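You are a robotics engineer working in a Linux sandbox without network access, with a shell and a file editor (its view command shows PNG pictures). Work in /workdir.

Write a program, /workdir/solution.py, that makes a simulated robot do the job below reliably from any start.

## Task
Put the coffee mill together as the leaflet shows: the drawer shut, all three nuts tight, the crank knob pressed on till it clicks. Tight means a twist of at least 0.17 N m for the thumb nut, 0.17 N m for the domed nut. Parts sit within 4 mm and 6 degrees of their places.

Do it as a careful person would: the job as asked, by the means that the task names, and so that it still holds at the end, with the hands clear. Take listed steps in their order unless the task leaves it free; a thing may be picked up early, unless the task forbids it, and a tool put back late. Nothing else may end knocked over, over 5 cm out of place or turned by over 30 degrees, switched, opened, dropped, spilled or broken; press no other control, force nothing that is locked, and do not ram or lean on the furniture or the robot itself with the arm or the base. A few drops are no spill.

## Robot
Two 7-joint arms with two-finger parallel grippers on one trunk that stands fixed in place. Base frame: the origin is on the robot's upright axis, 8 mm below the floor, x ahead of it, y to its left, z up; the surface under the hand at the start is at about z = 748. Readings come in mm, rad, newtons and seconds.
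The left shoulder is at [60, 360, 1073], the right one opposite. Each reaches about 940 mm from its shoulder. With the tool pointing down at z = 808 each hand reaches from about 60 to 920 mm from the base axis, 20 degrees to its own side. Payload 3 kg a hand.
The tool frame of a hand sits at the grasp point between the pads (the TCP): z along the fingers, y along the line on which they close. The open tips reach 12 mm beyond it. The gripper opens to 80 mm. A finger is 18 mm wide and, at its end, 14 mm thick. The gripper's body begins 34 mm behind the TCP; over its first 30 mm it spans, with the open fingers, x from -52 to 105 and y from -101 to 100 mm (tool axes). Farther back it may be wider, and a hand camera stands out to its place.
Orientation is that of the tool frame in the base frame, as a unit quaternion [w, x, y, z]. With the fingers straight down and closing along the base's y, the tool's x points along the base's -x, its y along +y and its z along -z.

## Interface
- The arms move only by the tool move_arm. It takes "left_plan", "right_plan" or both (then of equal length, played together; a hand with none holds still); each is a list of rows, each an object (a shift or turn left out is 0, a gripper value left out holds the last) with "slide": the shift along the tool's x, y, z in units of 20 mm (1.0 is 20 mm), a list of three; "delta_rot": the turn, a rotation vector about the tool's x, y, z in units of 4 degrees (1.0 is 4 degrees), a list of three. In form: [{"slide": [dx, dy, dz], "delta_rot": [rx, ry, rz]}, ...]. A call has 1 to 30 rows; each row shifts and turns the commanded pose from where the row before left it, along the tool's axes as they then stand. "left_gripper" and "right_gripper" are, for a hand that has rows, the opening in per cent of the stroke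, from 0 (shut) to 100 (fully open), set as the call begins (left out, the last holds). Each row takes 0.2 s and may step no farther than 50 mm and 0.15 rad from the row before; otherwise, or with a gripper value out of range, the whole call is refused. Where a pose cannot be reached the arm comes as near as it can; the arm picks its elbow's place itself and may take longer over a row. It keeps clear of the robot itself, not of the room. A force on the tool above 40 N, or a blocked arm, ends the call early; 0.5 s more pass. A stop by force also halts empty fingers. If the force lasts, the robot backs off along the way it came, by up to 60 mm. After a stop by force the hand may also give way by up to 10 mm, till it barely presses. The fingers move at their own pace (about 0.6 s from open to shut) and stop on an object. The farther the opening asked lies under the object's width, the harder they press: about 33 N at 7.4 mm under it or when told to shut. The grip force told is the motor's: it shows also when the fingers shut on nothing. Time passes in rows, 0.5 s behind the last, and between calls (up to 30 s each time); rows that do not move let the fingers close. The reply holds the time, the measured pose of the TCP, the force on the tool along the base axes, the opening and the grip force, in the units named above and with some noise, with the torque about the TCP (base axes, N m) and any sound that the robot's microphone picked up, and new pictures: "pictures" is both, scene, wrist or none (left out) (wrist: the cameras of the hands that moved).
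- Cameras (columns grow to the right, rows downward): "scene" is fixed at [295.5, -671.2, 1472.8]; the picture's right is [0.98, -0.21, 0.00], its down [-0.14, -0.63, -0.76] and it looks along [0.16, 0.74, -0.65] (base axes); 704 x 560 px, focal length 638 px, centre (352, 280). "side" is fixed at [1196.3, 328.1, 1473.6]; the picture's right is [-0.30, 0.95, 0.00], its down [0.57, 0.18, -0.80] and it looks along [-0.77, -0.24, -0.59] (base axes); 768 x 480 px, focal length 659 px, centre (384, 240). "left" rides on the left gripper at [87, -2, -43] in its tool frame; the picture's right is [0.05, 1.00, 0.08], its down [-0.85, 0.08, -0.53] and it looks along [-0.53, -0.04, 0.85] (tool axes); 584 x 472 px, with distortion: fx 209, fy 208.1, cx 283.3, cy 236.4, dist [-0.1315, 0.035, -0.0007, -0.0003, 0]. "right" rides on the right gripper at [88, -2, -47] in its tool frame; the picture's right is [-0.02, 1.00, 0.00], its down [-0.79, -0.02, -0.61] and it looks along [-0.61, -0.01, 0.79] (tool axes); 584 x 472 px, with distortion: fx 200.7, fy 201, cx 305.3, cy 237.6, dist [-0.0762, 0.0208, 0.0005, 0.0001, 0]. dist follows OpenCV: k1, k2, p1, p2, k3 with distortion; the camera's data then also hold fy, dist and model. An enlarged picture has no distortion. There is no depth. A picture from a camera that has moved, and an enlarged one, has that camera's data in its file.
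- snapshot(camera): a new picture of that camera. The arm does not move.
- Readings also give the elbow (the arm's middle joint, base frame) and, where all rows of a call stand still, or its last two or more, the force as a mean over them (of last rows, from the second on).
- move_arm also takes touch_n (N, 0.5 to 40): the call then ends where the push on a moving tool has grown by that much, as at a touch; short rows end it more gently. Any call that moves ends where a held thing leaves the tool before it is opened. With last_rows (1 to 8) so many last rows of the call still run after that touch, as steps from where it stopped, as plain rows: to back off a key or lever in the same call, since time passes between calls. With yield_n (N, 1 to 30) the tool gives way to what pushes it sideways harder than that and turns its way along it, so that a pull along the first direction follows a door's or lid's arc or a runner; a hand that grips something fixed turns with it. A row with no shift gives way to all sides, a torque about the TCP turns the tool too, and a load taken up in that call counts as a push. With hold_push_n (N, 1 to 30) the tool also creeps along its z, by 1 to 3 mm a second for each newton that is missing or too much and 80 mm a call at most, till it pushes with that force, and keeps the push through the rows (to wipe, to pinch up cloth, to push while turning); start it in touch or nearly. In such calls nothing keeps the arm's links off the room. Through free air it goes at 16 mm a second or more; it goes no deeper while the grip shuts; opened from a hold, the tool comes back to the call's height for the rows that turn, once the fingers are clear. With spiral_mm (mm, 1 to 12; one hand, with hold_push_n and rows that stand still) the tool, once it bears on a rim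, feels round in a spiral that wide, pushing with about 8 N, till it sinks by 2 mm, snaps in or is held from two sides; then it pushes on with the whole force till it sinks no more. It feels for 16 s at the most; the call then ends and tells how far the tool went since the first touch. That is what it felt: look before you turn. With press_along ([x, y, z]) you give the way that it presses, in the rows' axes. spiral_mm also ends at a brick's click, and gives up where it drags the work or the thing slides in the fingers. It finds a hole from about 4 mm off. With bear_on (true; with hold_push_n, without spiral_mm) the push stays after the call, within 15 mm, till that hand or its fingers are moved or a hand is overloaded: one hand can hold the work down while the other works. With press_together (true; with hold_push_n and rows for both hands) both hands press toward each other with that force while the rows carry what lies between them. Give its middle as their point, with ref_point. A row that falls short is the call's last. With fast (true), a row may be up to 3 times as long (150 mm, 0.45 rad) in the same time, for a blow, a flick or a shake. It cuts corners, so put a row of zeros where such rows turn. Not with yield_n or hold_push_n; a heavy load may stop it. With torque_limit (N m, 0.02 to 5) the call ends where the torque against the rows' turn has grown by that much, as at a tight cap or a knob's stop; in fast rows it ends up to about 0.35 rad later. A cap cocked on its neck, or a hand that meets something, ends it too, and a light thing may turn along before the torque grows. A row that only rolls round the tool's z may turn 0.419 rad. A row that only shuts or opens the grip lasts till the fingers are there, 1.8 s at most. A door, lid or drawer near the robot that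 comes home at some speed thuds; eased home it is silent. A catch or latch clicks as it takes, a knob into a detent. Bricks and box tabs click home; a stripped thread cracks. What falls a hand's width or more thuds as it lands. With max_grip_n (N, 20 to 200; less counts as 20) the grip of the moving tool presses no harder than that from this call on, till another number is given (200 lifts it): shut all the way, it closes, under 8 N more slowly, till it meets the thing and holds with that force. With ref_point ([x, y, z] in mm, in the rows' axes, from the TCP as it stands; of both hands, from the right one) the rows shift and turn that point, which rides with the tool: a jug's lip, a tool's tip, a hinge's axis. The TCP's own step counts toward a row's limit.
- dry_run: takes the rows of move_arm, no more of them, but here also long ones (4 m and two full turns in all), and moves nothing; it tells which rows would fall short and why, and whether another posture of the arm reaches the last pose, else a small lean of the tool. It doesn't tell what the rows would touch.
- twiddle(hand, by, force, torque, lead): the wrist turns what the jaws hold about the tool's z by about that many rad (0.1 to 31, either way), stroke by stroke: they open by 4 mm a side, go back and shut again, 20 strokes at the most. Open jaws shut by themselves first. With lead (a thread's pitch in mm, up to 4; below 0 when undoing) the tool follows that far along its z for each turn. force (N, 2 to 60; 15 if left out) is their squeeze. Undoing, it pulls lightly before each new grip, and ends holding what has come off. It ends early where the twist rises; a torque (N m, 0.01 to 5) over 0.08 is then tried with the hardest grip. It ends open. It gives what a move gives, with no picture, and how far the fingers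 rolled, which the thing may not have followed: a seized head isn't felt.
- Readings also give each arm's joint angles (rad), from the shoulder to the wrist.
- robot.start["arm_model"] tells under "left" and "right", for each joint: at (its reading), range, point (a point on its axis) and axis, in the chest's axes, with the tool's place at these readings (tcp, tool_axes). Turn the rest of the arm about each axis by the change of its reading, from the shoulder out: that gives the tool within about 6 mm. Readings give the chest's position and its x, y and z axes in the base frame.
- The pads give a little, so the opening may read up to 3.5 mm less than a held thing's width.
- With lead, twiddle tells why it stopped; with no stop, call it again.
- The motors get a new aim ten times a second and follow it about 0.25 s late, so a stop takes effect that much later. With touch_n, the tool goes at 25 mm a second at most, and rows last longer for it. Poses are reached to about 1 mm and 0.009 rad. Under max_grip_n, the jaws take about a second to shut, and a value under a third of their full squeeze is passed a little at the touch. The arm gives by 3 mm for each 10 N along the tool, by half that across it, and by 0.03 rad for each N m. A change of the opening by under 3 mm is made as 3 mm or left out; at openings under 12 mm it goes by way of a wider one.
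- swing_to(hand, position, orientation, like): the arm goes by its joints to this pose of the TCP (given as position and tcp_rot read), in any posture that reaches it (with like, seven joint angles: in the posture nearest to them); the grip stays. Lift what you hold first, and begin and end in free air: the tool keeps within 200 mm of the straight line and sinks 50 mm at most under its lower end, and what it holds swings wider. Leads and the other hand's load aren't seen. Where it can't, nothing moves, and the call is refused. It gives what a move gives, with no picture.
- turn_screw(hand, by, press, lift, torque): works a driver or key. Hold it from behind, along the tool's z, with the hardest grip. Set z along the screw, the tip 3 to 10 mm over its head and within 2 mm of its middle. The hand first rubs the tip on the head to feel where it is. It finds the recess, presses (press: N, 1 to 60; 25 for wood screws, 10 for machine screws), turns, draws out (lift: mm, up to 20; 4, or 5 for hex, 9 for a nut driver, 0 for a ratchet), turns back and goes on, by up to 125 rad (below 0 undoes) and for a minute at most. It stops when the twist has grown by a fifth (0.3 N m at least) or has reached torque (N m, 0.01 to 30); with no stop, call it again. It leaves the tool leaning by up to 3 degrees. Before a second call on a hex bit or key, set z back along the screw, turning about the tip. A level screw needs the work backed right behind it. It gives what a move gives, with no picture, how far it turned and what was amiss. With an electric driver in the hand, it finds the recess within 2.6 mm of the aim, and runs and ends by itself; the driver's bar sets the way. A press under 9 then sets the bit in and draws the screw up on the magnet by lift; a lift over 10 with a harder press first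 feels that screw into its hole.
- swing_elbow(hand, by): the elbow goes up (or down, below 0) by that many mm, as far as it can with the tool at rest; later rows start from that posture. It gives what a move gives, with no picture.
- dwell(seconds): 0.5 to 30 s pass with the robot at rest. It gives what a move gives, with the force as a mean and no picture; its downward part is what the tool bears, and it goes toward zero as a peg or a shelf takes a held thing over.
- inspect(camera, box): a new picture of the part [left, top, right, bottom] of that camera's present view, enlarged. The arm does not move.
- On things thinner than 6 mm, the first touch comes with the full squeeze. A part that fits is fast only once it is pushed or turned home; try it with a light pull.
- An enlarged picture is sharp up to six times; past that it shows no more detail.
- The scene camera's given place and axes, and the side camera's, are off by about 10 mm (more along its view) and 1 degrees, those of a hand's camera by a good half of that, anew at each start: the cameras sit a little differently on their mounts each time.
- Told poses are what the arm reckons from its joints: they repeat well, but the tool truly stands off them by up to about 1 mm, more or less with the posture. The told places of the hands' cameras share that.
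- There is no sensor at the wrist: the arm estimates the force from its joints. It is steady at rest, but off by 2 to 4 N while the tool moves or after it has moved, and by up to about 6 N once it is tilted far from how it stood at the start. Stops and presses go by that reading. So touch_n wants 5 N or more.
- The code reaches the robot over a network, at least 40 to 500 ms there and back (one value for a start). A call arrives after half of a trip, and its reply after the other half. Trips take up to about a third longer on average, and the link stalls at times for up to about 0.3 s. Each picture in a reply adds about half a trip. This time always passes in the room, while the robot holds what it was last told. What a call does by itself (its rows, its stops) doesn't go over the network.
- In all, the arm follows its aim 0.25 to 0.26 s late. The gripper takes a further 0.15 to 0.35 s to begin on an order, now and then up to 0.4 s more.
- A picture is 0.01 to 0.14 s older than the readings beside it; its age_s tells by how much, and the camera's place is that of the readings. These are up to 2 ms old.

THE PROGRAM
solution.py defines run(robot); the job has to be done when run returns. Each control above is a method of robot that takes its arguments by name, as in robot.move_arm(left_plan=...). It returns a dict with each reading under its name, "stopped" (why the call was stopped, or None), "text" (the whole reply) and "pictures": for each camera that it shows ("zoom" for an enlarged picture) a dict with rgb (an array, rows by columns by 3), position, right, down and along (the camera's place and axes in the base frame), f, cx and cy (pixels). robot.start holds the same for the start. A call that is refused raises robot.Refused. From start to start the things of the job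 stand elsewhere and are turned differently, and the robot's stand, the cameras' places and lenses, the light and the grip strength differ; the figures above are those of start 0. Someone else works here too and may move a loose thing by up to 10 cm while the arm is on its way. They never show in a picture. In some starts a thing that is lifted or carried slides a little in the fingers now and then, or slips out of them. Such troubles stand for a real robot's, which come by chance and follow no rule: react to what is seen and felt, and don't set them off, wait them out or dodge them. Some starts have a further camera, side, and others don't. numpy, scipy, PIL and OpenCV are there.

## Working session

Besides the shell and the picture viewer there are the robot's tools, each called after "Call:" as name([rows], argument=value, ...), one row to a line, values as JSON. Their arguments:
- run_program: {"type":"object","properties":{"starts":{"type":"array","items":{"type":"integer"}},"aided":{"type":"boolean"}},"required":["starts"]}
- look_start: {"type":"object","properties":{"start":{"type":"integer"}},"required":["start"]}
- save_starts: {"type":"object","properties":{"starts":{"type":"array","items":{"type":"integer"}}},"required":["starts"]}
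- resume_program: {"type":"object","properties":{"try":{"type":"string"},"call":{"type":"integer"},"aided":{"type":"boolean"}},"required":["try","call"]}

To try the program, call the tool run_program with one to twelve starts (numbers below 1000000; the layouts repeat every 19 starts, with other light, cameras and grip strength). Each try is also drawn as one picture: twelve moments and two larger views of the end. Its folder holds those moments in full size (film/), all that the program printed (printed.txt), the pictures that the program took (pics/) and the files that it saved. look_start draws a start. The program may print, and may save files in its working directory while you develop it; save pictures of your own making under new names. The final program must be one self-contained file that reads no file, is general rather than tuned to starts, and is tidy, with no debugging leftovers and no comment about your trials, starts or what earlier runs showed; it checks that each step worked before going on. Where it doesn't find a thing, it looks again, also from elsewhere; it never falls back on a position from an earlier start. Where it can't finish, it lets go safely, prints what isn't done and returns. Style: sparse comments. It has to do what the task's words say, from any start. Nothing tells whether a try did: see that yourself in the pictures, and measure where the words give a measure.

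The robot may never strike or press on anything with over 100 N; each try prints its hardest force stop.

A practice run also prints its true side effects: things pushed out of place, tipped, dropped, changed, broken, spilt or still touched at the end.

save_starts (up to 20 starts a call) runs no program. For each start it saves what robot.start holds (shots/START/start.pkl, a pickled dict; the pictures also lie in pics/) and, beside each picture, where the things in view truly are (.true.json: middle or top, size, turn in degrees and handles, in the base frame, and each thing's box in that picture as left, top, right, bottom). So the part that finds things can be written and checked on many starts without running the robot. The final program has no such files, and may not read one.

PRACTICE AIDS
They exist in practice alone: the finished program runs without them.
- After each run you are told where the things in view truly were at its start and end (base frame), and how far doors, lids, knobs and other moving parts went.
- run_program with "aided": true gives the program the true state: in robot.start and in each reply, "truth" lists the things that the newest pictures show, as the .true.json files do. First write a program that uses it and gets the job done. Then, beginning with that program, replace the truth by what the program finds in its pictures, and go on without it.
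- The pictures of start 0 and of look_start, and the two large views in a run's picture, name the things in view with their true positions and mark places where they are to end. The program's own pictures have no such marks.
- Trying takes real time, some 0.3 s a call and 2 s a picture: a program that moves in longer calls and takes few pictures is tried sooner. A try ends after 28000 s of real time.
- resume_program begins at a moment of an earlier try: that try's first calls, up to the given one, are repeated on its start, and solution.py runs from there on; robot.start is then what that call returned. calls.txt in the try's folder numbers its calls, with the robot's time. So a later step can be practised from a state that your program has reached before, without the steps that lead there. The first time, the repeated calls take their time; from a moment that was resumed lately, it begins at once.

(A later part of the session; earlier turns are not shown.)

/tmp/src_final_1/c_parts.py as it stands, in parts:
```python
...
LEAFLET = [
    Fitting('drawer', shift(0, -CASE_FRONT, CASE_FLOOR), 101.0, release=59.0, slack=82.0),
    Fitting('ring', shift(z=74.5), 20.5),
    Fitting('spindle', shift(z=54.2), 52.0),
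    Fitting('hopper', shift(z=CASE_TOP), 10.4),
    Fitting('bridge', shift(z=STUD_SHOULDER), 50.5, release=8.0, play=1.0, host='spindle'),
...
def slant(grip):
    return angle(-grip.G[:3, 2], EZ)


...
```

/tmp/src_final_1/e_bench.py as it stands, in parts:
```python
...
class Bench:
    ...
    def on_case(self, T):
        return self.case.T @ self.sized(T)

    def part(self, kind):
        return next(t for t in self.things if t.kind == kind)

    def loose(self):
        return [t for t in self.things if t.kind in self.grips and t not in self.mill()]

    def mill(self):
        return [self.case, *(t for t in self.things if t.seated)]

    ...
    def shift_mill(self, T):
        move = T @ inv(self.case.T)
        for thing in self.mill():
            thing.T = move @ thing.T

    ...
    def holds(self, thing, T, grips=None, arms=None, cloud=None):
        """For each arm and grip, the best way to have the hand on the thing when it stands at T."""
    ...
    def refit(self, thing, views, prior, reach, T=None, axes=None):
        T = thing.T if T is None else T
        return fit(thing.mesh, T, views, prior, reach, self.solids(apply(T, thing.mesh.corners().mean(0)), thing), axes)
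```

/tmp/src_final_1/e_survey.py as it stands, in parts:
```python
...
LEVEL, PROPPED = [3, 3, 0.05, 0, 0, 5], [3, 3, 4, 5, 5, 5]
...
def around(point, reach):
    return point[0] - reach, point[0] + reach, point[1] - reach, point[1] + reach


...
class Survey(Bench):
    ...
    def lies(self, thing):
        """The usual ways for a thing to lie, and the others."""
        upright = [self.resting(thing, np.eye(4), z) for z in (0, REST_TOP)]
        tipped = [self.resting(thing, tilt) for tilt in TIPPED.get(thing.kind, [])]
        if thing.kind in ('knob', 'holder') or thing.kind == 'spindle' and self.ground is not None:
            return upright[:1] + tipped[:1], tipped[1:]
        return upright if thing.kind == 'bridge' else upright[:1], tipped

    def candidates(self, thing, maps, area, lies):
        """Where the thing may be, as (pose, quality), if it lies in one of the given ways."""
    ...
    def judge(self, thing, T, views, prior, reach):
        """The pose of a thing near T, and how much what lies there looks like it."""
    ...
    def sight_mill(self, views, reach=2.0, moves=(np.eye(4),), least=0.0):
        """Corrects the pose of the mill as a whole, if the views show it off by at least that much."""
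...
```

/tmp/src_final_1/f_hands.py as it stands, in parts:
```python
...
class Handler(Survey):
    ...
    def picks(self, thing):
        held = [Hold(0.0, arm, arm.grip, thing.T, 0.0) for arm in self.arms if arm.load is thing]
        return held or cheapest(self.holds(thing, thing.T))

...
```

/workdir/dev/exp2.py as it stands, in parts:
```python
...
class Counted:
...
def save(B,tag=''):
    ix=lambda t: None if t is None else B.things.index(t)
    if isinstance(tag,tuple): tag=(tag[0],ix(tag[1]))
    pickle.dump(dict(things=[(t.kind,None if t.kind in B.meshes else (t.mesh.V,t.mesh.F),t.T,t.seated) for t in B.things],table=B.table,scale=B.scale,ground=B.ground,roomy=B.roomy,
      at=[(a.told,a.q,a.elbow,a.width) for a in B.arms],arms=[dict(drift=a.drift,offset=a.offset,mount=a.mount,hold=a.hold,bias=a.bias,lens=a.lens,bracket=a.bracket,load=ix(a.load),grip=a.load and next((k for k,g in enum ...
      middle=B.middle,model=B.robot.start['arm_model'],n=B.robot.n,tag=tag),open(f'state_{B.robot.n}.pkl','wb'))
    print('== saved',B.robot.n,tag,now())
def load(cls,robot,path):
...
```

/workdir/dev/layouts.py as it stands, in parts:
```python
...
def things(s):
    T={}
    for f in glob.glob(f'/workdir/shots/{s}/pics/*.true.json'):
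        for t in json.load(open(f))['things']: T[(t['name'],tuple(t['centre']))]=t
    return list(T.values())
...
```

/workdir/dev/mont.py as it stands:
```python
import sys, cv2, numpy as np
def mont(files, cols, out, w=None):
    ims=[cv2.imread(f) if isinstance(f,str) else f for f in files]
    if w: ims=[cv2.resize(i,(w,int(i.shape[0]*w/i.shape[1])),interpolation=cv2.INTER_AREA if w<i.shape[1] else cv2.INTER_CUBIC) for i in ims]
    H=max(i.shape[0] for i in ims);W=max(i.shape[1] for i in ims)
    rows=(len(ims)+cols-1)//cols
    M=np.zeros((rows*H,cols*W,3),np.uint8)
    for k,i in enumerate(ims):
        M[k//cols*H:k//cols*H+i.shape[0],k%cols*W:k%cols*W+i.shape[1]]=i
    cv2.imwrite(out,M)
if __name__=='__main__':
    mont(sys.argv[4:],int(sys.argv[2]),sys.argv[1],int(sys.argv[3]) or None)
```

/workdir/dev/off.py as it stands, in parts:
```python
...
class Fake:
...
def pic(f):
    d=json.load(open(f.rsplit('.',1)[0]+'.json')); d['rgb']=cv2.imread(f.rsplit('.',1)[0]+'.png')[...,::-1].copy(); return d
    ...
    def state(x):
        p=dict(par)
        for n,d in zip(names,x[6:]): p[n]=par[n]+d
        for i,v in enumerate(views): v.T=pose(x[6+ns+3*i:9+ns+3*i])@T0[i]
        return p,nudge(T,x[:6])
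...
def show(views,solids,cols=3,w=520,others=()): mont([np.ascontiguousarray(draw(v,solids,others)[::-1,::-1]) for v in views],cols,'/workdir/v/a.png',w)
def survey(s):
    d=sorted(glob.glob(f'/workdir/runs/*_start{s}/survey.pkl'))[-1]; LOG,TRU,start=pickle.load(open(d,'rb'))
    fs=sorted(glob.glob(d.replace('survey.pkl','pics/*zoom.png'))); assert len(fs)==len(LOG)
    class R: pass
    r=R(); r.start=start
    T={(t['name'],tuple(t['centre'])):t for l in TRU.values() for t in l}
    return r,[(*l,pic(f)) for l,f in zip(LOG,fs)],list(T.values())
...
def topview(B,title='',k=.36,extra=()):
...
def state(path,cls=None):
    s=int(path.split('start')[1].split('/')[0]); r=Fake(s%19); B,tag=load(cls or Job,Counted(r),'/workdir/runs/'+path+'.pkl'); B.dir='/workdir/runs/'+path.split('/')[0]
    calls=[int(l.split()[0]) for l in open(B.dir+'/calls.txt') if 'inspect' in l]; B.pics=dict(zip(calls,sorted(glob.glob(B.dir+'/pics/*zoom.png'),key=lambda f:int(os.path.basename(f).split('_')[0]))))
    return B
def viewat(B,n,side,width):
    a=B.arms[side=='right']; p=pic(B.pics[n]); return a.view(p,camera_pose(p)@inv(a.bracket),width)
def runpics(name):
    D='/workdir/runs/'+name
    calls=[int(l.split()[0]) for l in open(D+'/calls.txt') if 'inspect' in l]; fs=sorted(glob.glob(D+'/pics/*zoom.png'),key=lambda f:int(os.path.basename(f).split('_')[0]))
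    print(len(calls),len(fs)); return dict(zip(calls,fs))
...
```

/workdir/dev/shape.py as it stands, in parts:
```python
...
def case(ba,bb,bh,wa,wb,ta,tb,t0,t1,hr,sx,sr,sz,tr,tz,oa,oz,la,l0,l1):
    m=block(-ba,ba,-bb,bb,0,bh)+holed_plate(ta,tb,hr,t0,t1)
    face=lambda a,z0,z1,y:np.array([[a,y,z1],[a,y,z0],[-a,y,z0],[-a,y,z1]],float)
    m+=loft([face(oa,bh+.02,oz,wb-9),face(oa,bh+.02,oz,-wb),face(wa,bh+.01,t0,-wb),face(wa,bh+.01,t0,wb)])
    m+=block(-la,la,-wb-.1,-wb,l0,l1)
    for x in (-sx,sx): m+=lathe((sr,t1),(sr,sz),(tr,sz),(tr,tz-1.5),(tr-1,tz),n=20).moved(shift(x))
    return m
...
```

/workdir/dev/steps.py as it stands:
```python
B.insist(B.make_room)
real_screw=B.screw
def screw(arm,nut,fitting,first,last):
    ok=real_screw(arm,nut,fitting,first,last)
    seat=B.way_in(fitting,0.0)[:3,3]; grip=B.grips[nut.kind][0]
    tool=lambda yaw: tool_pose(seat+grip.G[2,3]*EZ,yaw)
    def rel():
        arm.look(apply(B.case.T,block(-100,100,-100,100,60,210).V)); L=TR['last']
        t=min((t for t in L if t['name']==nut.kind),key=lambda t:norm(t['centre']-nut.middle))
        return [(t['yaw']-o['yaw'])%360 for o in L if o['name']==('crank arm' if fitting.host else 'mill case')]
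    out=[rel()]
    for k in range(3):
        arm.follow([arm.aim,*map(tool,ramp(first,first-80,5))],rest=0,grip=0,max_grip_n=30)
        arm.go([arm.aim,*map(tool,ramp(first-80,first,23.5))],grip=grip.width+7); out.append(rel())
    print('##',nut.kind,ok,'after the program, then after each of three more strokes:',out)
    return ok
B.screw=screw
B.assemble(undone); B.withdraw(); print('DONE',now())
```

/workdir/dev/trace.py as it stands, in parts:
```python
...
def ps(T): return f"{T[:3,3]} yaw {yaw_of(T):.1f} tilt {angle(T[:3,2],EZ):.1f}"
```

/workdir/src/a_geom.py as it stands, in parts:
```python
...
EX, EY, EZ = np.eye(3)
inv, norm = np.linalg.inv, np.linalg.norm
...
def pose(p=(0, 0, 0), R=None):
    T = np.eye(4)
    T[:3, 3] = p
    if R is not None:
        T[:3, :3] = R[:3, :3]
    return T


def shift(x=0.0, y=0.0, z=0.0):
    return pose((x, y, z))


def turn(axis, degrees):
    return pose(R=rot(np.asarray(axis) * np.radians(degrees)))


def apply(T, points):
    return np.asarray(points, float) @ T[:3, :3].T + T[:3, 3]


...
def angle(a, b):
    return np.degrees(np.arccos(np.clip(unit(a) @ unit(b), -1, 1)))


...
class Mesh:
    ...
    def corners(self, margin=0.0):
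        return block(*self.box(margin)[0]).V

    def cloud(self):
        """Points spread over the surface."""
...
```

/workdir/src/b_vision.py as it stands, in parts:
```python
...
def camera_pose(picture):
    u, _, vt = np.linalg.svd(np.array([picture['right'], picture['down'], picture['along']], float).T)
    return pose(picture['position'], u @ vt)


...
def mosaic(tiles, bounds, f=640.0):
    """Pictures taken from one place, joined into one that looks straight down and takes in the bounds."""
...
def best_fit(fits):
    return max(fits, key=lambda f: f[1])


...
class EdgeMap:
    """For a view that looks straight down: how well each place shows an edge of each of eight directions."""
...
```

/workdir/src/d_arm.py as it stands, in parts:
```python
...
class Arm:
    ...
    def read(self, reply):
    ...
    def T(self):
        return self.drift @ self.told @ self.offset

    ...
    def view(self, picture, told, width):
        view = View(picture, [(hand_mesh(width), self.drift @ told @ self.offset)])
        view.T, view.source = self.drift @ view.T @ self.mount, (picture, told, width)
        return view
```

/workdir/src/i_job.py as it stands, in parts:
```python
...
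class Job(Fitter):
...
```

View /workdir/v/a.png

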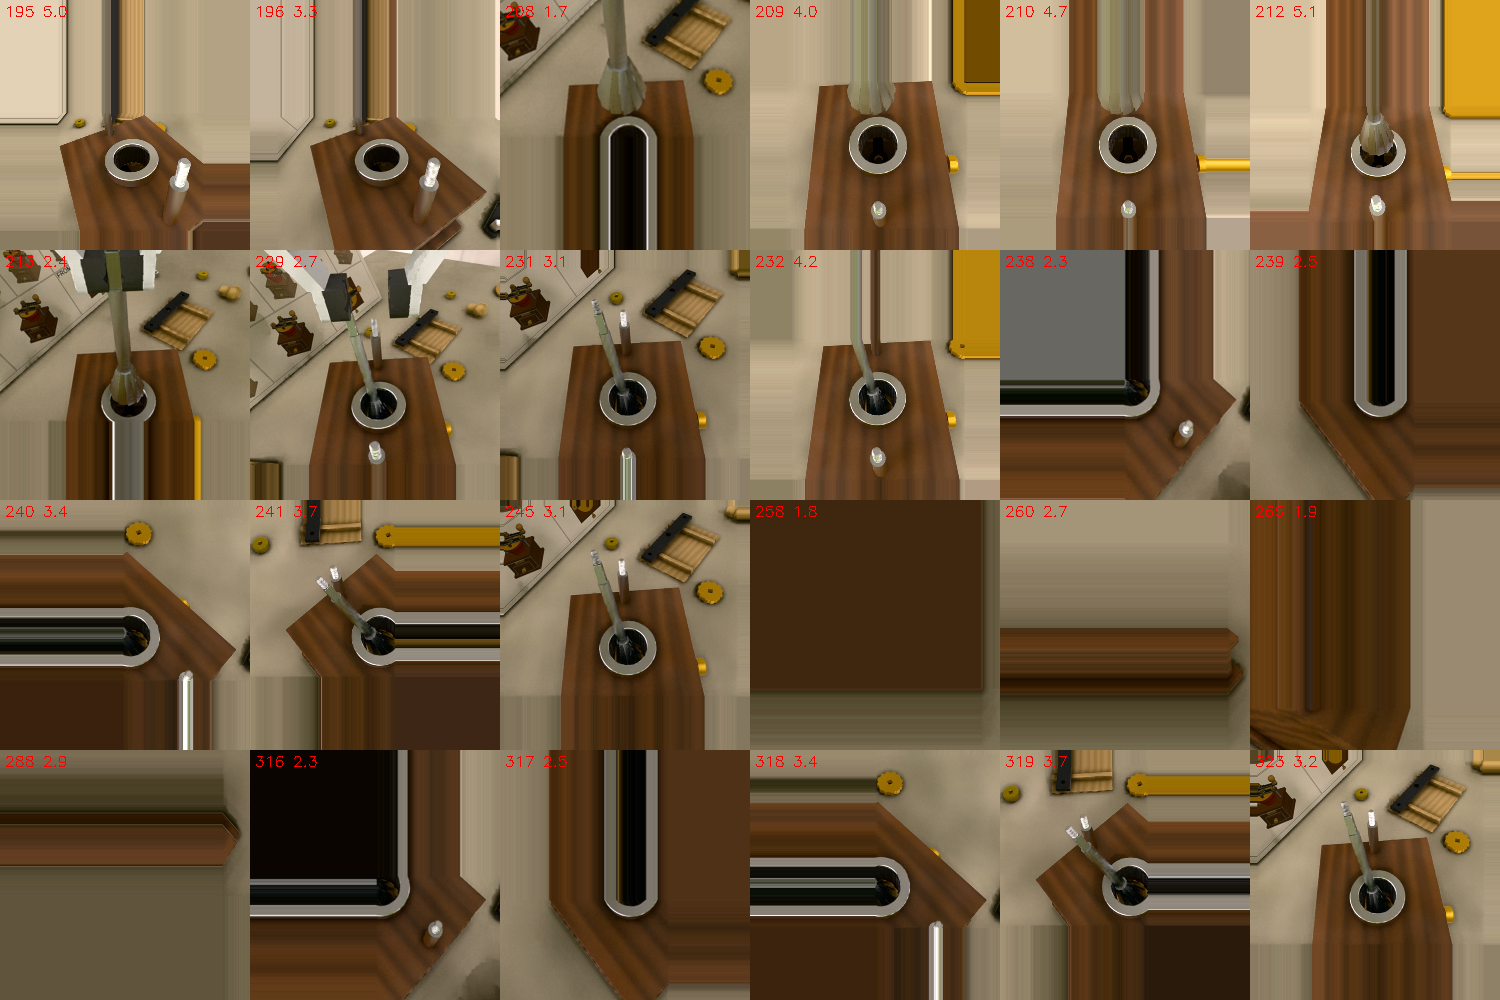

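```bash
cd /workdir && cat dev/pecks.py; cat > /tmp/t2.py <<'E'
import glob,re
for f in sorted(glob.glob('/workdir/runs/0[3-5]*/log.txt')):
    L=open(f).read().split('\n')
    for i,l in enumerate(L):
        if l.startswith(' mounted spindle'):
            j=i
            while j>0 and not L[j].startswith('take '): j-=1
            seg=L[j:i]; pk=[s for s in seg if 'peck' in s]; dn=[s.split()[2] for s in seg if 'down to' in s]; ih=[s for s in seg if 'inhand' in s]
            print(f.split('/')[3],L[j].split()[5:6],dn,len(pk),re.findall(r'\[[^\]]*\]',pk[-1])[1] if pk else '',ih[-1].split('vs grip')[-1] if ih else '',l.split('spindle')[1].split(']')[0])
E
python3 /tmp/t2.py | tail -60
```

```text
import glob,sys,collections,re
S=collections.defaultdict(list)
for f in sorted(glob.glob('/workdir/runs/*/log.txt')):
    r=int(f.split('/')[3][:3])
    if not int(sys.argv[1])<=r<=int(sys.argv[2]): continue
    kind=None;n=None
    for l in open(f):
        m=re.match(r'take (.*) (left|right) ',l)
        if m: kind=m.group(1)
        if l.startswith('  down to') and n is None: n=0
        if l.startswith('    peck'): n+=1
        if n is not None and (l.startswith(' mounted') or 'trying again' in l):
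            S[kind].append(str(n)+('!' if 'trying' in l else '')); n=None
for k,v in S.items(): print(k,' '.join(v))
030_start1 ['0'] ['-0.8'] 0   [-1.09  0.39 -0.21] yaw 1.1 tilt 0.7  [-0.38  0.36  0.06
030_start10 ['0'] ['-0.07'] 0   [0.28 0.19 0.83] yaw -0.1 tilt 0.1  [-0.23  0.36  0.13
030_start18 ['15'] ['-0.38'] 0   [-0.18  0.35  0.02] yaw 0.4 tilt 0.4  [0.04 0.47 0.32
030_start8 ['0'] ['0.14'] 0   [-0.34 -0.04  0.02] yaw 0.5 tilt 0.1  [-0.66  0.6   0.09
034_start30 ['0'] ['-0.03'] 0   [-1.   -0.21  0.42] yaw -0.8 tilt 0.4  [0.53 0.61 0.05
034_start31 ['0'] ['-0.77'] 0   [ 0.33 -0.7   0.37] yaw -1.7 tilt 0.4  [0.34 0.67 0.33
034_start44 ['0'] ['-0.09'] 0   [-0.9   0.71 -0.34] yaw 0.1 tilt 0.2  [0.19 0.49 0.18
035_start32 ['0'] ['-0.4'] 0   [-0.23  0.29  0.86] yaw 0.5 tilt 0.1  [-0.96  0.63  0.26
035_start33 ['45'] ['-0.31'] 0   [-0.05 -0.06  0.38] yaw 0.1 tilt 0.6  [-0.5   0.3   0.27
039_start35 ['0'] ['-0.45'] 0   [-0.45  0.07  0.47] yaw -0.1 tilt 0.5  [-0.3   0.8   0.13
039_start38 ['0'] ['-0.4'] 0   [-1.08 -0.23  0.19] yaw -1.2 tilt 0.7  [-0.04  0.15  0.06
039_start39 ['0'] ['-0.32'] 0   [-0.56  0.44  0.62] yaw -0.4 tilt 0.1  [0.37 0.25 0.19
039_start40 ['0'] ['-0.02'] 0   [ 0.01 -0.08  0.24] yaw 0.8 tilt 0.4  [0.09 0.24 0.16
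039_start42 ['0'] ['-0.17'] 0   [0.   0.29 0.28] yaw 0.0 tilt 0.2  [1.18 0.53 0.3 
039_start43 ['0'] ['-0.69'] 0   [-1.3   0.29  0.76] yaw 0.8 tilt 1.3  [0.11 0.25 0.05
039_start46 ['0'] ['0.42'] 0   [-0.89 -0.51  0.65] yaw -0.3 tilt 0.5  [0.54 0.31 0.18
039_start48 ['0'] ['0.13'] 0   [-0.35  0.16  0.4 ] yaw 0.2 tilt 0.1  [0.13 0.57 0.16
043_start79 ['0'] ['-0.12'] 0   [-0.18 -0.28  0.13] yaw 0.2 tilt 0.3  [0.4  0.59 0.27
043_start83 ['0'] ['-0.16'] 0   [0.38 0.36 0.69] yaw -0.2 tilt 1.1  [0.08 0.45 0.07
043_start84 ['0'] ['0.1'] 0   [-0.54 -0.21  0.01] yaw -0.6 tilt 0.7  [-0.18  0.51  0.15
043_start85 ['0'] ['-0.29'] 0   [-0.42 -0.02  0.91] yaw 0.3 tilt 0.4  [-0.51  0.22  0.13
043_start87 ['0'] ['-0.03'] 0   [-0.78  0.17  0.28] yaw 1.1 tilt 0.0  [0.7  0.32 0.36
043_start91 ['0'] ['-0.17'] 0   [-0.8   0.04  0.07] yaw -0.6 tilt 0.8  [1.57 0.16 0.46
043_start93 ['0'] ['-0.44'] 0   [-1.02  0.23  0.5 ] yaw 1.1 tilt 0.3  [-0.08  0.4   0.19
046_start100 ['0'] ['-0.03'] 0   [-0.6   0.09 -0.51] yaw 0.2 tilt 0.2  [0.1  0.18 0.08
046_start101 ['0'] ['-0.32'] 0   [-1.08 -0.38  0.67] yaw -0.2 tilt 0.5  [-0.08  0.37  0.09
046_start102 ['0'] ['0.36'] 0   [-1.39  0.21 -0.36] yaw -0.0 tilt 0.4  [0.27 0.15 0.05
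046_start103 ['0'] ['-0.3'] 0   [-0.13 -0.39  0.15] yaw -0.4 tilt 0.2  [0.35 0.45 0.18
046_start104 ['0'] ['-0.39'] 0   [ 0.12 -0.14  0.58] yaw 0.2 tilt 0.1  [-0.22  0.62  0.15
046_start105 ['0'] ['2.89'] 8 [ 0.53 -0.04]  [ 3.21  0.08 20.96] yaw -0.2 tilt 1.4  [0.43 0.25 0.3 
046_start106 ['0'] ['-0.29'] 0   [-0.5   0.1   0.43] yaw 0.2 tilt 0.3  [-0.05  0.66  0.23
046_start95 ['0'] ['0.18'] 0   [-0.96  0.14  1.06] yaw -0.2 tilt 0.7  [0.87 0.21 0.34
046_start96 ['0'] ['0.1'] 0   [-1.62 -0.3   0.85] yaw 0.0 tilt 0.6  [0.7  0.2  0.27
046_start97 ['0'] ['-0.6'] 0   [-0.07  0.27  0.96] yaw -0.2 tilt 0.2  [0.6  0.31 0.17
046_start98 ['0'] ['6.61', '-0.39'] 7 [-0.92 -0.48]  [ 0.22 -0.45  0.54] yaw -0.6 tilt 0.1  [-0.03  0.58  0.2 
046_start99 ['0'] ['0.3'] 0   [ 1.69  0.28 20.75] yaw 0.7 tilt 0.5  [-0.71  0.36  0.1 
052_start107 ['0'] ['-0.38'] 0   [0.31 0.09 0.33] yaw -0.4 tilt 0.3  [0.88 0.52 0.53
052_start108 ['0'] ['-0.4'] 0   [-1.18  0.03  0.54] yaw -0.4 tilt 0.2  [0.12 0.5  0.22
052_start109 ['0'] ['-0.66'] 0   [-0.49  0.15 -0.6 ] yaw 0.5 tilt 0.2  [-0.19  0.58  0.2 
052_start110 ['0'] ['-0.51'] 0   [-0.43  0.18  0.16] yaw -1.2 tilt 0.4  [0.54 0.35 0.21
052_start111 ['0'] ['-0.08'] 0   [-0.5   0.07  0.35] yaw -0.6 tilt 0.2  [0.17 0.34 0.04
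052_start112 ['0'] ['0.22'] 0   [-0.13 -0.2   0.18] yaw 0.5 tilt 0.2  [0.06 0.44 0.07
052_start113 ['15'] ['0.21'] 0   [0.16 0.2  0.04] yaw -1.0 tilt 0.1  [0.39 0.57 0.44
052_start117 ['0'] ['-0.28'] 0   [-1.1   0.12  0.22] yaw 0.3 tilt 0.4  [0.41 0.39 0.07
```

Call:
save_starts(starts=[130,132,135,136])

```text
shots/130: start.pkl, pics/000_scene.true.json, pics/000_right.true.json, pics/000_left.true.json, pics/000_side.true.json
shots/132: start.pkl, pics/000_scene.true.json, pics/000_right.true.json, pics/000_left.true.json, pics/000_side.true.json
shots/135: start.pkl, pics/000_scene.true.json, pics/000_right.true.json, pics/000_left.true.json, pics/000_side.true.json
shots/136: start.pkl, pics/000_scene.true.json, pics/000_right.true.json, pics/000_left.true.json, pics/000_side.true.json
```

```bash
cd /workdir && cat dev/exp2.py dev/trace.py; cat dev/steps_drop.py
```

```text
import traceback, json, io
class Counted:
    def __init__(s,r,n=0): s.r=r; s.n=n; s.start=r.start; s.Refused=r.Refused; TR['robot']=s
    def __getattr__(s,k):
        f=getattr(s.r,k)
        def g(**a):
            s.n+=1; return f(**a)
        return g
def save(B,tag=''):
    ix=lambda t: None if t is None else B.things.index(t)
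    if isinstance(tag,tuple): tag=(tag[0],ix(tag[1]))
    pickle.dump(dict(things=[(t.kind,None if t.kind in B.meshes else (t.mesh.V,t.mesh.F),t.T,t.seated) for t in B.things],table=B.table,scale=B.scale,ground=B.ground,roomy=B.roomy,
      at=[(a.told,a.q,a.elbow,a.width) for a in B.arms],arms=[dict(drift=a.drift,offset=a.offset,mount=a.mount,hold=a.hold,bias=a.bias,lens=a.lens,bracket=a.bracket,load=ix(a.load),grip=a.load and next((k for k,g in enumerate(B.grips[a.load.kind]) if g is a.grip),tuple(a.grip))) for a in B.arms],
      middle=B.middle,model=B.robot.start['arm_model'],n=B.robot.n,tag=tag),open(f'state_{B.robot.n}.pkl','wb'))
    print('== saved',B.robot.n,tag,now())
def load(cls,robot,path):
    S=pickle.load(open(path,'rb')); robot.start['arm_model']=S['model']; robot.n=S['n']
    robot.start['pictures']={k:a['lens'] for k,a in zip(('left','right'),S['arms'])}
    B=cls(robot); B.table=S['table']; B.set_scale(S['scale']); B.ground=S['ground']; B.roomy=S.get('roomy',True); B.middle=S['middle']
    for k,m,T,se in S['things']:
        t=Thing(k,B.meshes[k] if m is None else Mesh(*m),T); t.seated=se; B.things.append(t)
    B.case=B.part('case'); B.closed=B.part('drawer').seated and S['tag']!=(14,B.things.index(B.part('drawer')))
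    for a,d in zip(B.arms,S['arms']):
        a.__dict__.update(d); a.aim=a.T
        if a.load is not None: a.load=B.things[a.load]; a.grip=Grip(*a.grip) if isinstance(a.grip,tuple) else B.grips[a.load.kind][a.grip]
    return B,S['tag']
NAME={'case':'mill case','drawer':'grounds drawer','ring':'burr ring','spindle':'burr spindle','hopper':'bean hopper','bridge':'bridge bar','lid':'half lid','sleeve':'spacer sleeve','crank':'crank arm','knob':'crank knob'}
def true(k,B=None,thing=None):
    L=[t for t in TR.get('last') or [] if t['name']==NAME.get(k,k)]
    if not L: return ''
    if thing is None: return f"T:{k[:3]} yaw {L[0]['yaw']:.0f}"
    t=min(L,key=lambda t:norm(t['centre']-thing.middle)); return f"T: d{t['centre']-thing.middle} yaw {wrap(t['yaw']-yaw_of(B.case.T)):.0f} tilt {t['tilt']}"
def on_trouble(B,e):
    tb=traceback.extract_tb(e.__traceback__); print('!! TROUBLE',now(),'>'.join(f.name for f in tb[1:]),'' if isinstance(e,Trouble) else f'BUG {e!r} line {tb[-1].lineno}')
    TR['troubles']=TR.get('troubles',0)+1
    if B.ground is not None: save(B,(14-len(B.mill())+1,None))
    if TR['troubles']>=TR.get('most',6): raise SystemError('too many troubles')
def run(robot):
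    global print
    import builtins; LOG=open('log.txt','w'); print=lambda *a: builtins.print(*a,file=LOG,flush=True)
    robot=Counted(robot); C={}; exec(CONFIG,C); TR['most']=C.get('MOST',6); TR['draw']=C.get('DRAW',True)
    try:
        if robot.start['t']>0: B,tag=load(Job,robot,'/workdir/runs/'+C['RES']+'.pkl')
        else:
            B=Job(robot); TR['draw']=False; B.insist(B.survey); tag='survey'; save(B,tag); TR['draw']=C.get('DRAW',True)
        if tag=='survey' and C.get('EXEC'): tag=(14,None)
        if tag=='survey': B.insist(B.make_room); tag=(14,None); save(B,tag)
        undone=LEAFLET[14-tag[0]:C.get('UPTO',14)]
        if tag[1] is not None:
            real=B.mount
            def once(f): B.mount=real; return B.things[tag[1]]
            B.mount=once
        if C.get('EXEC'): exec(open('/workdir/dev/steps.py').read(),{**globals(),**locals()})
        else: B.assemble(undone); B.withdraw(); print('DONE',now())
    except (Exception) as e: print('FAILED',now(),traceback.format_exc()[-900:])


import pickle, os, time
TR = dict(n=0, truth={}, pics=[], draw=True)
np.set_printoptions(precision=2, suppress=True, linewidth=200)
def draw(view, solids, others=(), gam=0.6, cols=((255, 0, 0), (0, 200, 0), (255, 0, 255), (0, 0, 255)), im=None):
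    if im is None: im = np.ascontiguousarray((255 * (view.rgb[..., ::-1] / 255.) ** gam).astype(np.uint8))
    for i, (m, T) in enumerate(solids):
        P, _ = outline(m, T, view, list(others) + view.blockers, spacing=4, most=2000)
        for u in view.project(apply(T, P)): cv2.circle(im, tuple((u * 16).round().astype(int)), 9, cols[i % len(cols)], -1, cv2.LINE_AA, 4)
    return im
def trace_fit(mesh, T0, T, views, others, q):
    if not TR['draw']: return
    os.makedirs('fit', exist_ok=True)
    for v in views[-1:]:
        im = np.ascontiguousarray(draw(v, [(mesh, T)], others)[::-1, ::-1]); TR['n'] += 1
        cv2.putText(im, f"{TR['n']} q{q:.2f} {T[:3,3]-T0[:3,3]} {np.degrees(rotvec(T[:3,:3]@T0[:3,:3].T))}", (4, 16), 0, .5, (0, 0, 255), 1, cv2.LINE_AA)
        cv2.imwrite(f"fit/{getattr(TR.get('robot'),'n',0):04d}_{TR['n']%100:02d}.jpg", im)
def now(): return f"t={TR.get('t',0):.0f} n={getattr(TR.get('robot'),'n',0)}"
def trace_reply(arm, r):
    TR['t'] = r['t']
    extra = [l for l in r['text'].split('\n') if l and not l.startswith(('left_', 'right_', 'chest', 't:', 'truth', 'stops so far', 'left joints allow', 'right joints allow')) and 'changed by as much as was asked' not in l]
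    if extra: print('   >', r['t'], arm.side, ' | '.join(extra)[:400])
def trace_picture(arm, r):
    for t in r.get('truth') or []: TR['truth'].setdefault(t['name'], []).append(t)
    TR['last'] = r.get('truth')
def ps(T): return f"{T[:3,3]} yaw {yaw_of(T):.1f} tilt {angle(T[:3,2],EZ):.1f}"
seed=int(os.getcwd().split('start')[-1]); rng=np.random.default_rng(seed+C.get('SEED',0))
TR['most']=999
def throw(t,want):
    picks=B.uncover(t); pick=picks[0]
    if want>50:
        leaning=[h for h in picks if angle(-(h.T@h.grip.G)[:3,2],EZ)>35]
        if leaning: pick=leaning[0]
    B.take(t,pick); a=pick.arm; cloud=B.cloud(t); best=None
    for spot in B.spots(t,cloud,[a])[:2]:
        for k in range(400):
            d=rng.normal(size=2); T=tool_pose((*spot,B.table+110+(60 if t.kind=='spindle' else 0)),a.easy_yaw(spot)+rng.uniform(-90,90),np.r_[unit(d)*np.radians(rng.uniform(20,48)),0])
            e=abs(angle((T@a.hold)[:3,2],EZ)-want)+(30*abs((T@a.hold)[2,0]) if t.kind in ('bridge','crank','lid') else 0)
            if (not best or e<best[0]) and a.strain(T)<9 and B.room(a,T,60,cloud)>15 and B.reaches(a,T): best=e,T
    B.travel(a,best[1]); t.T=a.T@a.hold; a.fingers(min(a.width+30,80)); a.rows([STILL]*8)
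    raise Trouble('thrown')
for kind,want in C['KINDS'][seed]:
    t=B.part(kind); f=next(f for f in LEAFLET if f.kind==kind); print('#### ',kind,now())
    try:
        for k in range(3):
            try: throw(t,want)
            except Trouble as e:
                print(e); B.lost+=e.things; B.insist(B.recover)
                if str(e)=='thrown': break
        print('## lies',kind,ps(t.T),true(kind,B,t))
        B.insist(B.fetch,t,f); a=[a for a in B.arms if a.load][0]; B.check_hold(a); print('## got',kind,true(kind,B,t),now())
        B.insist(B.unload)
    except Exception as e:
        print('## GAVE UP',kind,now(),traceback.format_exc()[-400:]); B.lost=[]
        try: B.free_hands(); B.lost=[]; B.unload()
        except Exception as e: print('## stuck',e); break
```

```bash
cd /workdir && cat > dev/replay.py <<'E'
# replay.py RUN_startS : rebuilds the survey's state from a final-build run's pictures
exec(open('/workdir/dev/off.py').read())
name=sys.argv[1]; P=runpics(name); it=iter(P.items()); r=Counted(Fake(int(name.split('start')[1])))
def rows(self,rows,grip=None,**o):
    self.told=inv(self.drift)@self.aim@inv(self.offset); self.stopped=None; self.text=''
    if grip is not None: self.width=grip
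def look(self,points):
    n,f=next(it); r.n=n; p=pic(f); T=camera_pose(p)@inv(self.bracket)
    if norm((T-self.told)[:3,3])>15: print('DIVERGED',n,T[:3,3],self.told[:3,3])
    self.told=T; return self.view(p,self.told,self.width)
Arm.rows=rows; Arm.look=look; Arm.raise_elbow=lambda s:None; Arm.tangled=lambda s:False
B=Job(r); B.survey(); os.chdir('/workdir/runs/'+name); save(B,'survey')
E
(python3 dev/replay.py 053_start135 > /tmp/r135.txt 2>&1; python3 dev/replay.py 053_start130 > /tmp/r130.txt 2>&1) & (python3 dev/replay.py 053_start132 > /tmp/r132.txt 2>&1; python3 dev/replay.py 053_start136 > /tmp/r136.txt 2>&1); wait; grep -h "DIVERGED\|saved\|Error\|front" /tmp/r13[0256].txt; cat /tmp/r135.txt | tail -22 | cut -c1-200
```

```text
front 2.15 [ -63.35 -190.7   294.54]
== saved 74 survey t=0 n=74
front 2.05 [ -52.57 -202.95  300.97]
== saved 72 survey t=0 n=72
front 0.97 [  49.73 -205.51  287.07]
== saved 74 survey t=0 n=74
front 2.01 [ 150.61 -192.64  291.19]
== saved 76 survey t=0 n=76
calib 3.37192092466232 [-3.44 -2.75  1.62 -0.08 -0.15  0.28  0.04 -0.17 -0.04  0.    0.  ] [  2.44   0.65 -13.63  -0.14   0.65  -0.93  -0.04   0.17   0.04   0.     0.  ] [0.56 0.55 0.63 0.59 0.68 0.73
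calib 3.62288946429861 [-3.47 -4.22  3.31 -0.09 -0.18  0.3   0.2  -0.13 -0.33 -0.21 -0.05] [  3.07  -1.51 -11.4   -0.18   0.54  -0.88  -0.2    0.13   0.33  -0.29  -0.32] [0.56 0.55 0.63 0.59 0.68 0.73
leaflet 0.55 [817.65 292.24 878.77]
 find drawer [([413.0, 660.0], 0.63), ([344.0, 585.0], 0.51), ([347.0, 639.0], 0.33)]
 find hopper [([303.0, 387.0], 0.68)]
 find bridge [([615.0, -17.0], 0.6), ([610.0, 221.0], 0.32), ([621.0, -19.0], 0.32)]
 find rest [([593.0, -4.0], 0.55)]
 find crank [([624.0, -152.0], 0.58), ([584.0, -231.0], 0.34)]
 find lid [([409.0, 30.0], 0.72), ([373.0, -113.0], 0.7)]
 find lid [([373.0, -113.0], 0.7), ([409.0, 30.0], 0.37)]
 find ring [([619.0, 421.0], 0.64), ([506.0, 451.0], 0.43), ([617.0, 157.0], 0.27)]
 find holder [([506.0, 453.0], 0.63), ([504.0, 446.0], 0.47), ([550.0, 223.0], 0.31)]
 find spindle [([583.0, 496.0], 0.62)]
 find setting ring [([373.0, 276.0], 0.56), ([613.0, 156.0], 0.27)]
 find knob [([636.0, 152.0], 0.68), ([626.0, 133.0], 0.45), ([628.0, 175.0], 0.44)]
 find sleeve [([321.0, 90.0], 0.62)]
 find domed nut [([363.0, 184.0], 0.56), ([439.0, 200.0], 0.47), ([324.0, -2.0], 0.45)]
  see domed nut [363.06 184.17 733.9 ] yaw 0.4 tilt 0.0 0.63 -0.34
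 find thumb nut [([438.0, 198.0], 0.65), ([324.0, -2.0], 0.64), ([322.0, 90.0], 0.39)]
 find thumb nut [([324.0, -2.0], 0.64), ([322.0, 90.0], 0.39), ([364.0, 182.0], 0.36)]
front 0.97 [  49.73 -205.51  287.07]
== saved 74 survey t=0 n=74
```

```bash
cd /workdir && cat > /tmp/t.py <<'E'
exec(open('/workdir/dev/off.py').read())
B=state('053_start135/state_74'); print(ps(B.case.T),B.table)
last=None
for n,f in B.pics.items():
    if 74<n<420:
        d=json.load(open(f[:-4]+'.json')); C=camera_pose(d); 
        T=C@inv(B.arms[0].bracket); s=(B.table+15-C[2,3])/C[2,2]
        if last is None or norm(T[:3,3]-last)>5: print(n,(T[:3,3]-[0,0,B.table]).round().astype(int).tolist(),round(angle(-T[:3,2],EZ)),end=' | ')
        last=T[:3,3]
ims=[topview(B,'start',.6)]
B.shift_mill(shift(600,307,B.table)@turn(EZ,-36)); B.part('spindle').T[:2,3]=589,545
d=B.part('drawer'); d.T=B.on_case(LEAFLET[0].seat); d.seated=True; B.closed=True
ims.append(topview(B,'end',.6)); mont(ims,2,'/workdir/v/a.png',750)
r=B.part('ring'); print(); print(len(B.picks(r)),[(h.arm.side,round(h.cost,1),round(slant(h.grip))) for h in B.holds(r,r.T,cloud=B.cloud(*B.loose()))])
E
python3 /tmp/t.py
```

```text
[586.66 279.05 733.94] yaw 16.6 tilt 0.0 733.9370588299631
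77 [625, 149, 113] 20 | 79 [626, 148, 53] 20 | 85 [618, 152, 26] 25 | 88 [481, -65, 58] 8 | 96 [574, 322, 244] 0 | 98 [574, 322, 184] 0 | 112 [587, 281, 361] 0 | 122 [599, 320, 244] 0 | 124 [599, 320, 184] 0 | 138 [585, 280, 361] 0 | 146 [414, 605, 128] 0 | 148 [414, 605, 67] 0 | 161 [443, 565, 361] 0 | 168 [393, 613, 152] 0 | 171 [438, 199, 96] 6 | 173 [438, 199, 36] 6 | 179 [439, 199, 20] 5 | 183 [312, 233, 52] 5 | 191 [420, 584, 125] 0 | 193 [420, 584, 65] 0 | 206 [420, 585, 361] 0 | 213 [415, 576, 154] 0 | 215 [435, 543, 126] 0 | 217 [436, 543, 66] 0 | 225 [416, 164, 73] 1 | 233 [494, 140, 130] 24 | 235 [495, 139, 70] 24 | 241 [522, 126, 236] 24 | 245 [522, 125, 61] 24 | 251 [540, 150, 59] 22 | 254 [529, 136, 63] 22 | 259 [545, 158, 57] 22 | 262 [538, 149, 64] 22 | 267 [552, 170, 59] 18 | 271 [569, 194, 94] 19 | 273 [570, 194, 148] 19 | 277 [506, 178, 78] 41 | 284 [521, 198, 42] 40 | 288 [539, 221, 76] 40 | 290 [539, 221, 131] 40 | 293 [583, 496, 223] 0 | 295 [583, 497, 163] 0 | 303 [588, 545, 159] 0 | 314 [618, 422, 361] 0 | 321 [619, 422, 146] 0 | 324 [587, 544, 224] 0 | 326 [588, 544, 163] 0 | 345 [620, 422, 361] 0 | 352 [620, 421, 147] 0 | 355 [588, 544, 223] 0 | 357 [588, 544, 164] 0 | 374 [619, 422, 361] 0 | 381 [618, 422, 146] 0 | 384 [588, 544, 224] 0 | 386 [587, 544, 163] 0 | 405 [619, 422, 360] 0 | 412 [619, 422, 147] 0 | 415 [589, 543, 225] 0 | 417 [588, 544, 163] 0 | 
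0 [('left', np.float64(6.1), 26), ('left', np.float64(5.3), 26), ('left', np.float64(7.1), 36), ('left', np.float64(10.0), 36), ('left', np.float64(12.2), 45)]
```

View /workdir/v/a.png

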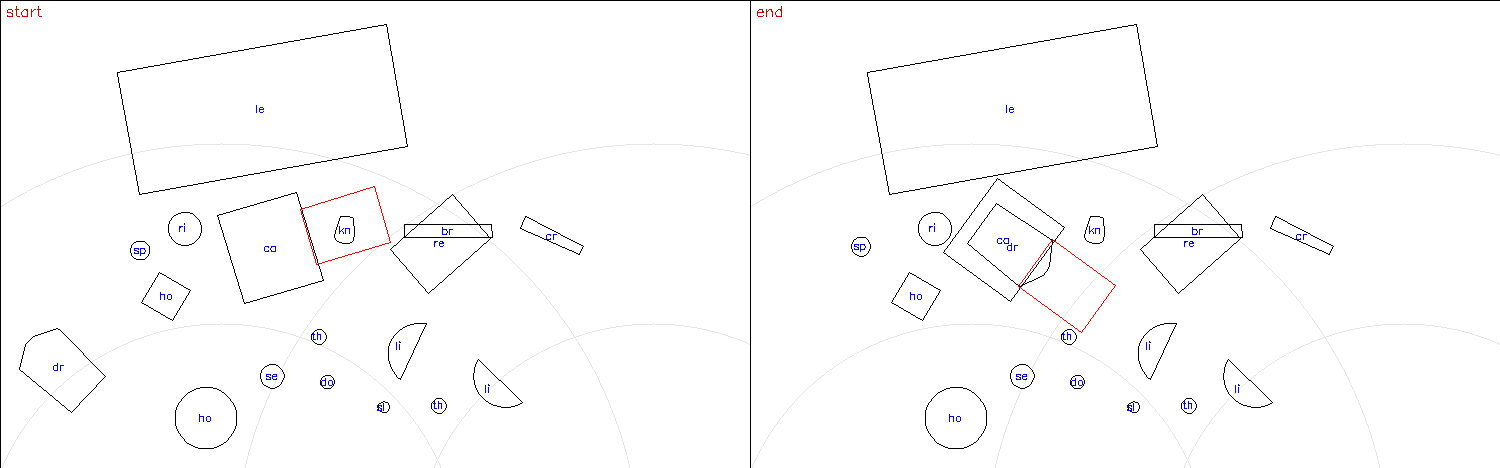

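```bash
cd /workdir && grep -h "saved" /tmp/r132.txt /tmp/r136.txt /tmp/r130.txt; cat > /tmp/t.py <<'E'
exec(open('/workdir/dev/off.py').read())
B=state(glob.glob('/workdir/runs/053_start132/state_*')[0][14:-4]); t=B.part('setting ring')
for o in B.loose():
    if o.kind not in ('setting ring','crank','knob','domed nut'): B.things.remove(o)
for n,side in ((535,'right'),(561,'left'),(588,'left')):
    v=viewat(B,n,side,80); print(n,ps(v.source[1]))
    t.T=shift(476,159)@B.lies(t)[1][0]; maps=[EdgeMap(mosaic([v],t.corners(25)))]
    F=B.candidates(t,maps,around(t.middle,80),B.lies(t)[1]); print([(ps(T),round(q,2)) for T,q in F[:2]])
    R=[B.judge(t,F[0][0]@turn(EZ,a),[v],PROPPED,3) for a in range(0,90,5)]; print([round(q,2) for T,q in R]); T=best_fit(R)[0]; print(ps(T),np.degrees(np.arctan2(T[2,1],T[2,0])),B.refit(t,[v],PROPPED,3,T)[1],B.table)
    if n==535: show([v],[(t.mesh,T)])
B=state(glob.glob('/workdir/runs/053_start136/state_*')[0][14:-4]); t=B.part('spindle'); print(ps(B.case.T))
for k in (0,1):
    o=B.part(LEAFLET[k].kind); o.T=B.on_case(LEAFLET[k].seat); o.seated=True
V=[viewat(B,n,'left',w) for n,w in ((229,20),(231,20),(241,80),(245,80))]
B.shift_mill(pose((483,368,B.table),B.case.T)); B.sight_mill([viewat(B,232,'left',20)],6,[turn(EZ,a) for a in range(-60,61,5)])
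R=[B.refit(t,V,PROPPED,4,B.on_case(shift(z=z)@turn(EZ,a)@turn(EY,l)@shift(z=-20))) for a in range(0,360,15) for l in (15,22,29) for z in (75,)]
R.sort(key=lambda f:-f[1]); T=R[0][0]
for k in range(3): T,q=B.refit(t,V,PROPPED,6,T); print(ps(inv(B.case.T)@T),q,apply(inv(B.case.T)@T,[0,0,70*B.scale]),apply(T,[0,0,70*B.scale]),B.scale)
im=cv2.imread('v/a.png')[:,:520]; show(V,[(t.mesh,T)],4,380,[o.solid for o in B.mill()]); a=cv2.imread('v/a.png'); cv2.imwrite('v/a.png',np.vstack([a,np.pad(im,((0,0),(0,a.shape[1]-520),(0,0)))]))
E
python3 /tmp/t.py; grep -h "drawer in" runs/04[3-9]*/log.txt runs/05*/log.txt | awk '{printf "%s ", $3}'
```

```text
== saved 72 survey t=0 n=72
== saved 76 survey t=0 n=76
== saved 74 survey t=0 n=74
535 [474.71 158.54 889.99] yaw -83.5 tilt 179.8
[('[476.21 163.25 759.89] yaw 12.6 tilt 90.0', np.float64(0.37)), ('[474.94 156.02 759.9 ] yaw -87.0 tilt 90.0', np.float64(0.35))]
[np.float64(0.35), np.float64(0.35), np.float64(0.36), np.float64(0.48), np.float64(0.47), np.float64(0.47), np.float64(0.3), np.float64(0.3), np.float64(0.3), np.float64(0.48), np.float64(0.48), np.float64(0.48), np.float64(0.33), np.float64(0.33), np.float64(0.32), np.float64(0.65), np.float64(0.64), np.float64(0.65)]
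[476.36 162.1  762.63] yaw -6.8 tilt 89.8 101.20879153484877 0.6514025329273637 741.5097903773741
561 [475.81 159.44 888.94] yaw 109.1 tilt 179.7
[('[475.96 154.41 759.86] yaw -18.9 tilt 90.0', np.float64(0.4)), ('[476.52 161.78 759.86] yaw -49.6 tilt 90.0', np.float64(0.34))]
[np.float64(0.39), np.float64(0.61), np.float64(0.61), np.float64(0.61), np.float64(0.38), np.float64(0.38), np.float64(0.38), np.float64(0.5), np.float64(0.5), np.float64(0.5), np.float64(0.35), np.float64(0.36), np.float64(0.5), np.float64(0.49), np.float64(0.49), np.float64(0.49), np.float64(0.38), np.float64(0.39)]
[475.52 154.96 761.17] yaw 171.9 tilt 89.7 169.30506031603798 0.6094745611258626 741.5097903773741
588 [476.93 158.43 890.23] yaw 108.9 tilt 179.5
[('[475.87 154.26 759.86] yaw 37.8 tilt 90.0', np.float64(0.38)), ('[476.37 161.6  759.87] yaw 96.8 tilt 90.0', np.float64(0.34))]
[np.float64(0.38), np.float64(0.61), np.float64(0.61), np.float64(0.61), np.float64(0.38), np.float64(0.38), np.float64(0.37), np.float64(0.51), np.float64(0.51), np.float64(0.51), np.float64(0.37), np.float64(0.36), np.float64(0.5), np.float64(0.49), np.float64(0.49), np.float64(0.49), np.float64(0.39), np.float64(0.39)]
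[475.48 154.73 760.94] yaw 171.8 tilt 89.6 169.3040998749019 0.6122860461885934 741.5097903773741
[459.73 325.05 732.91] yaw -102.1 tilt 0.0
  mill [ 0.37  0.34 -0.1 ] yaw 60.2 tilt 0.0 0.64
[-4.85 -2.22 61.12] yaw 26.0 tilt 22.5 0.5315100758094313 [ 19.23   9.24 125.33] [503.74 361.62 858.14] 0.9932337241100226
[-4.81 -2.16 61.05] yaw 27.4 tilt 22.5 0.5301364066750606 [ 19.25   9.27 125.27] [503.78 361.62 858.08] 0.9932337241100226
[-4.95 -2.18 61.28] yaw 26.6 tilt 22.6 0.5262568945342972 [ 19.16   9.26 125.48] [503.7  361.67 858.28] 0.9932337241100226
14.8 -1.3 13.2 13.2 14.7 1.6 0.5 13.3 13.5 13.5 13.9 13.5 13.9 14.0 13.6 3.4 13.8 13.3 13.4 13.8 14.3 14.8 13.1 14.4 14.2 12.7 14.0 14.2 13.5 13.9 4.8 13.8 14.8 
```

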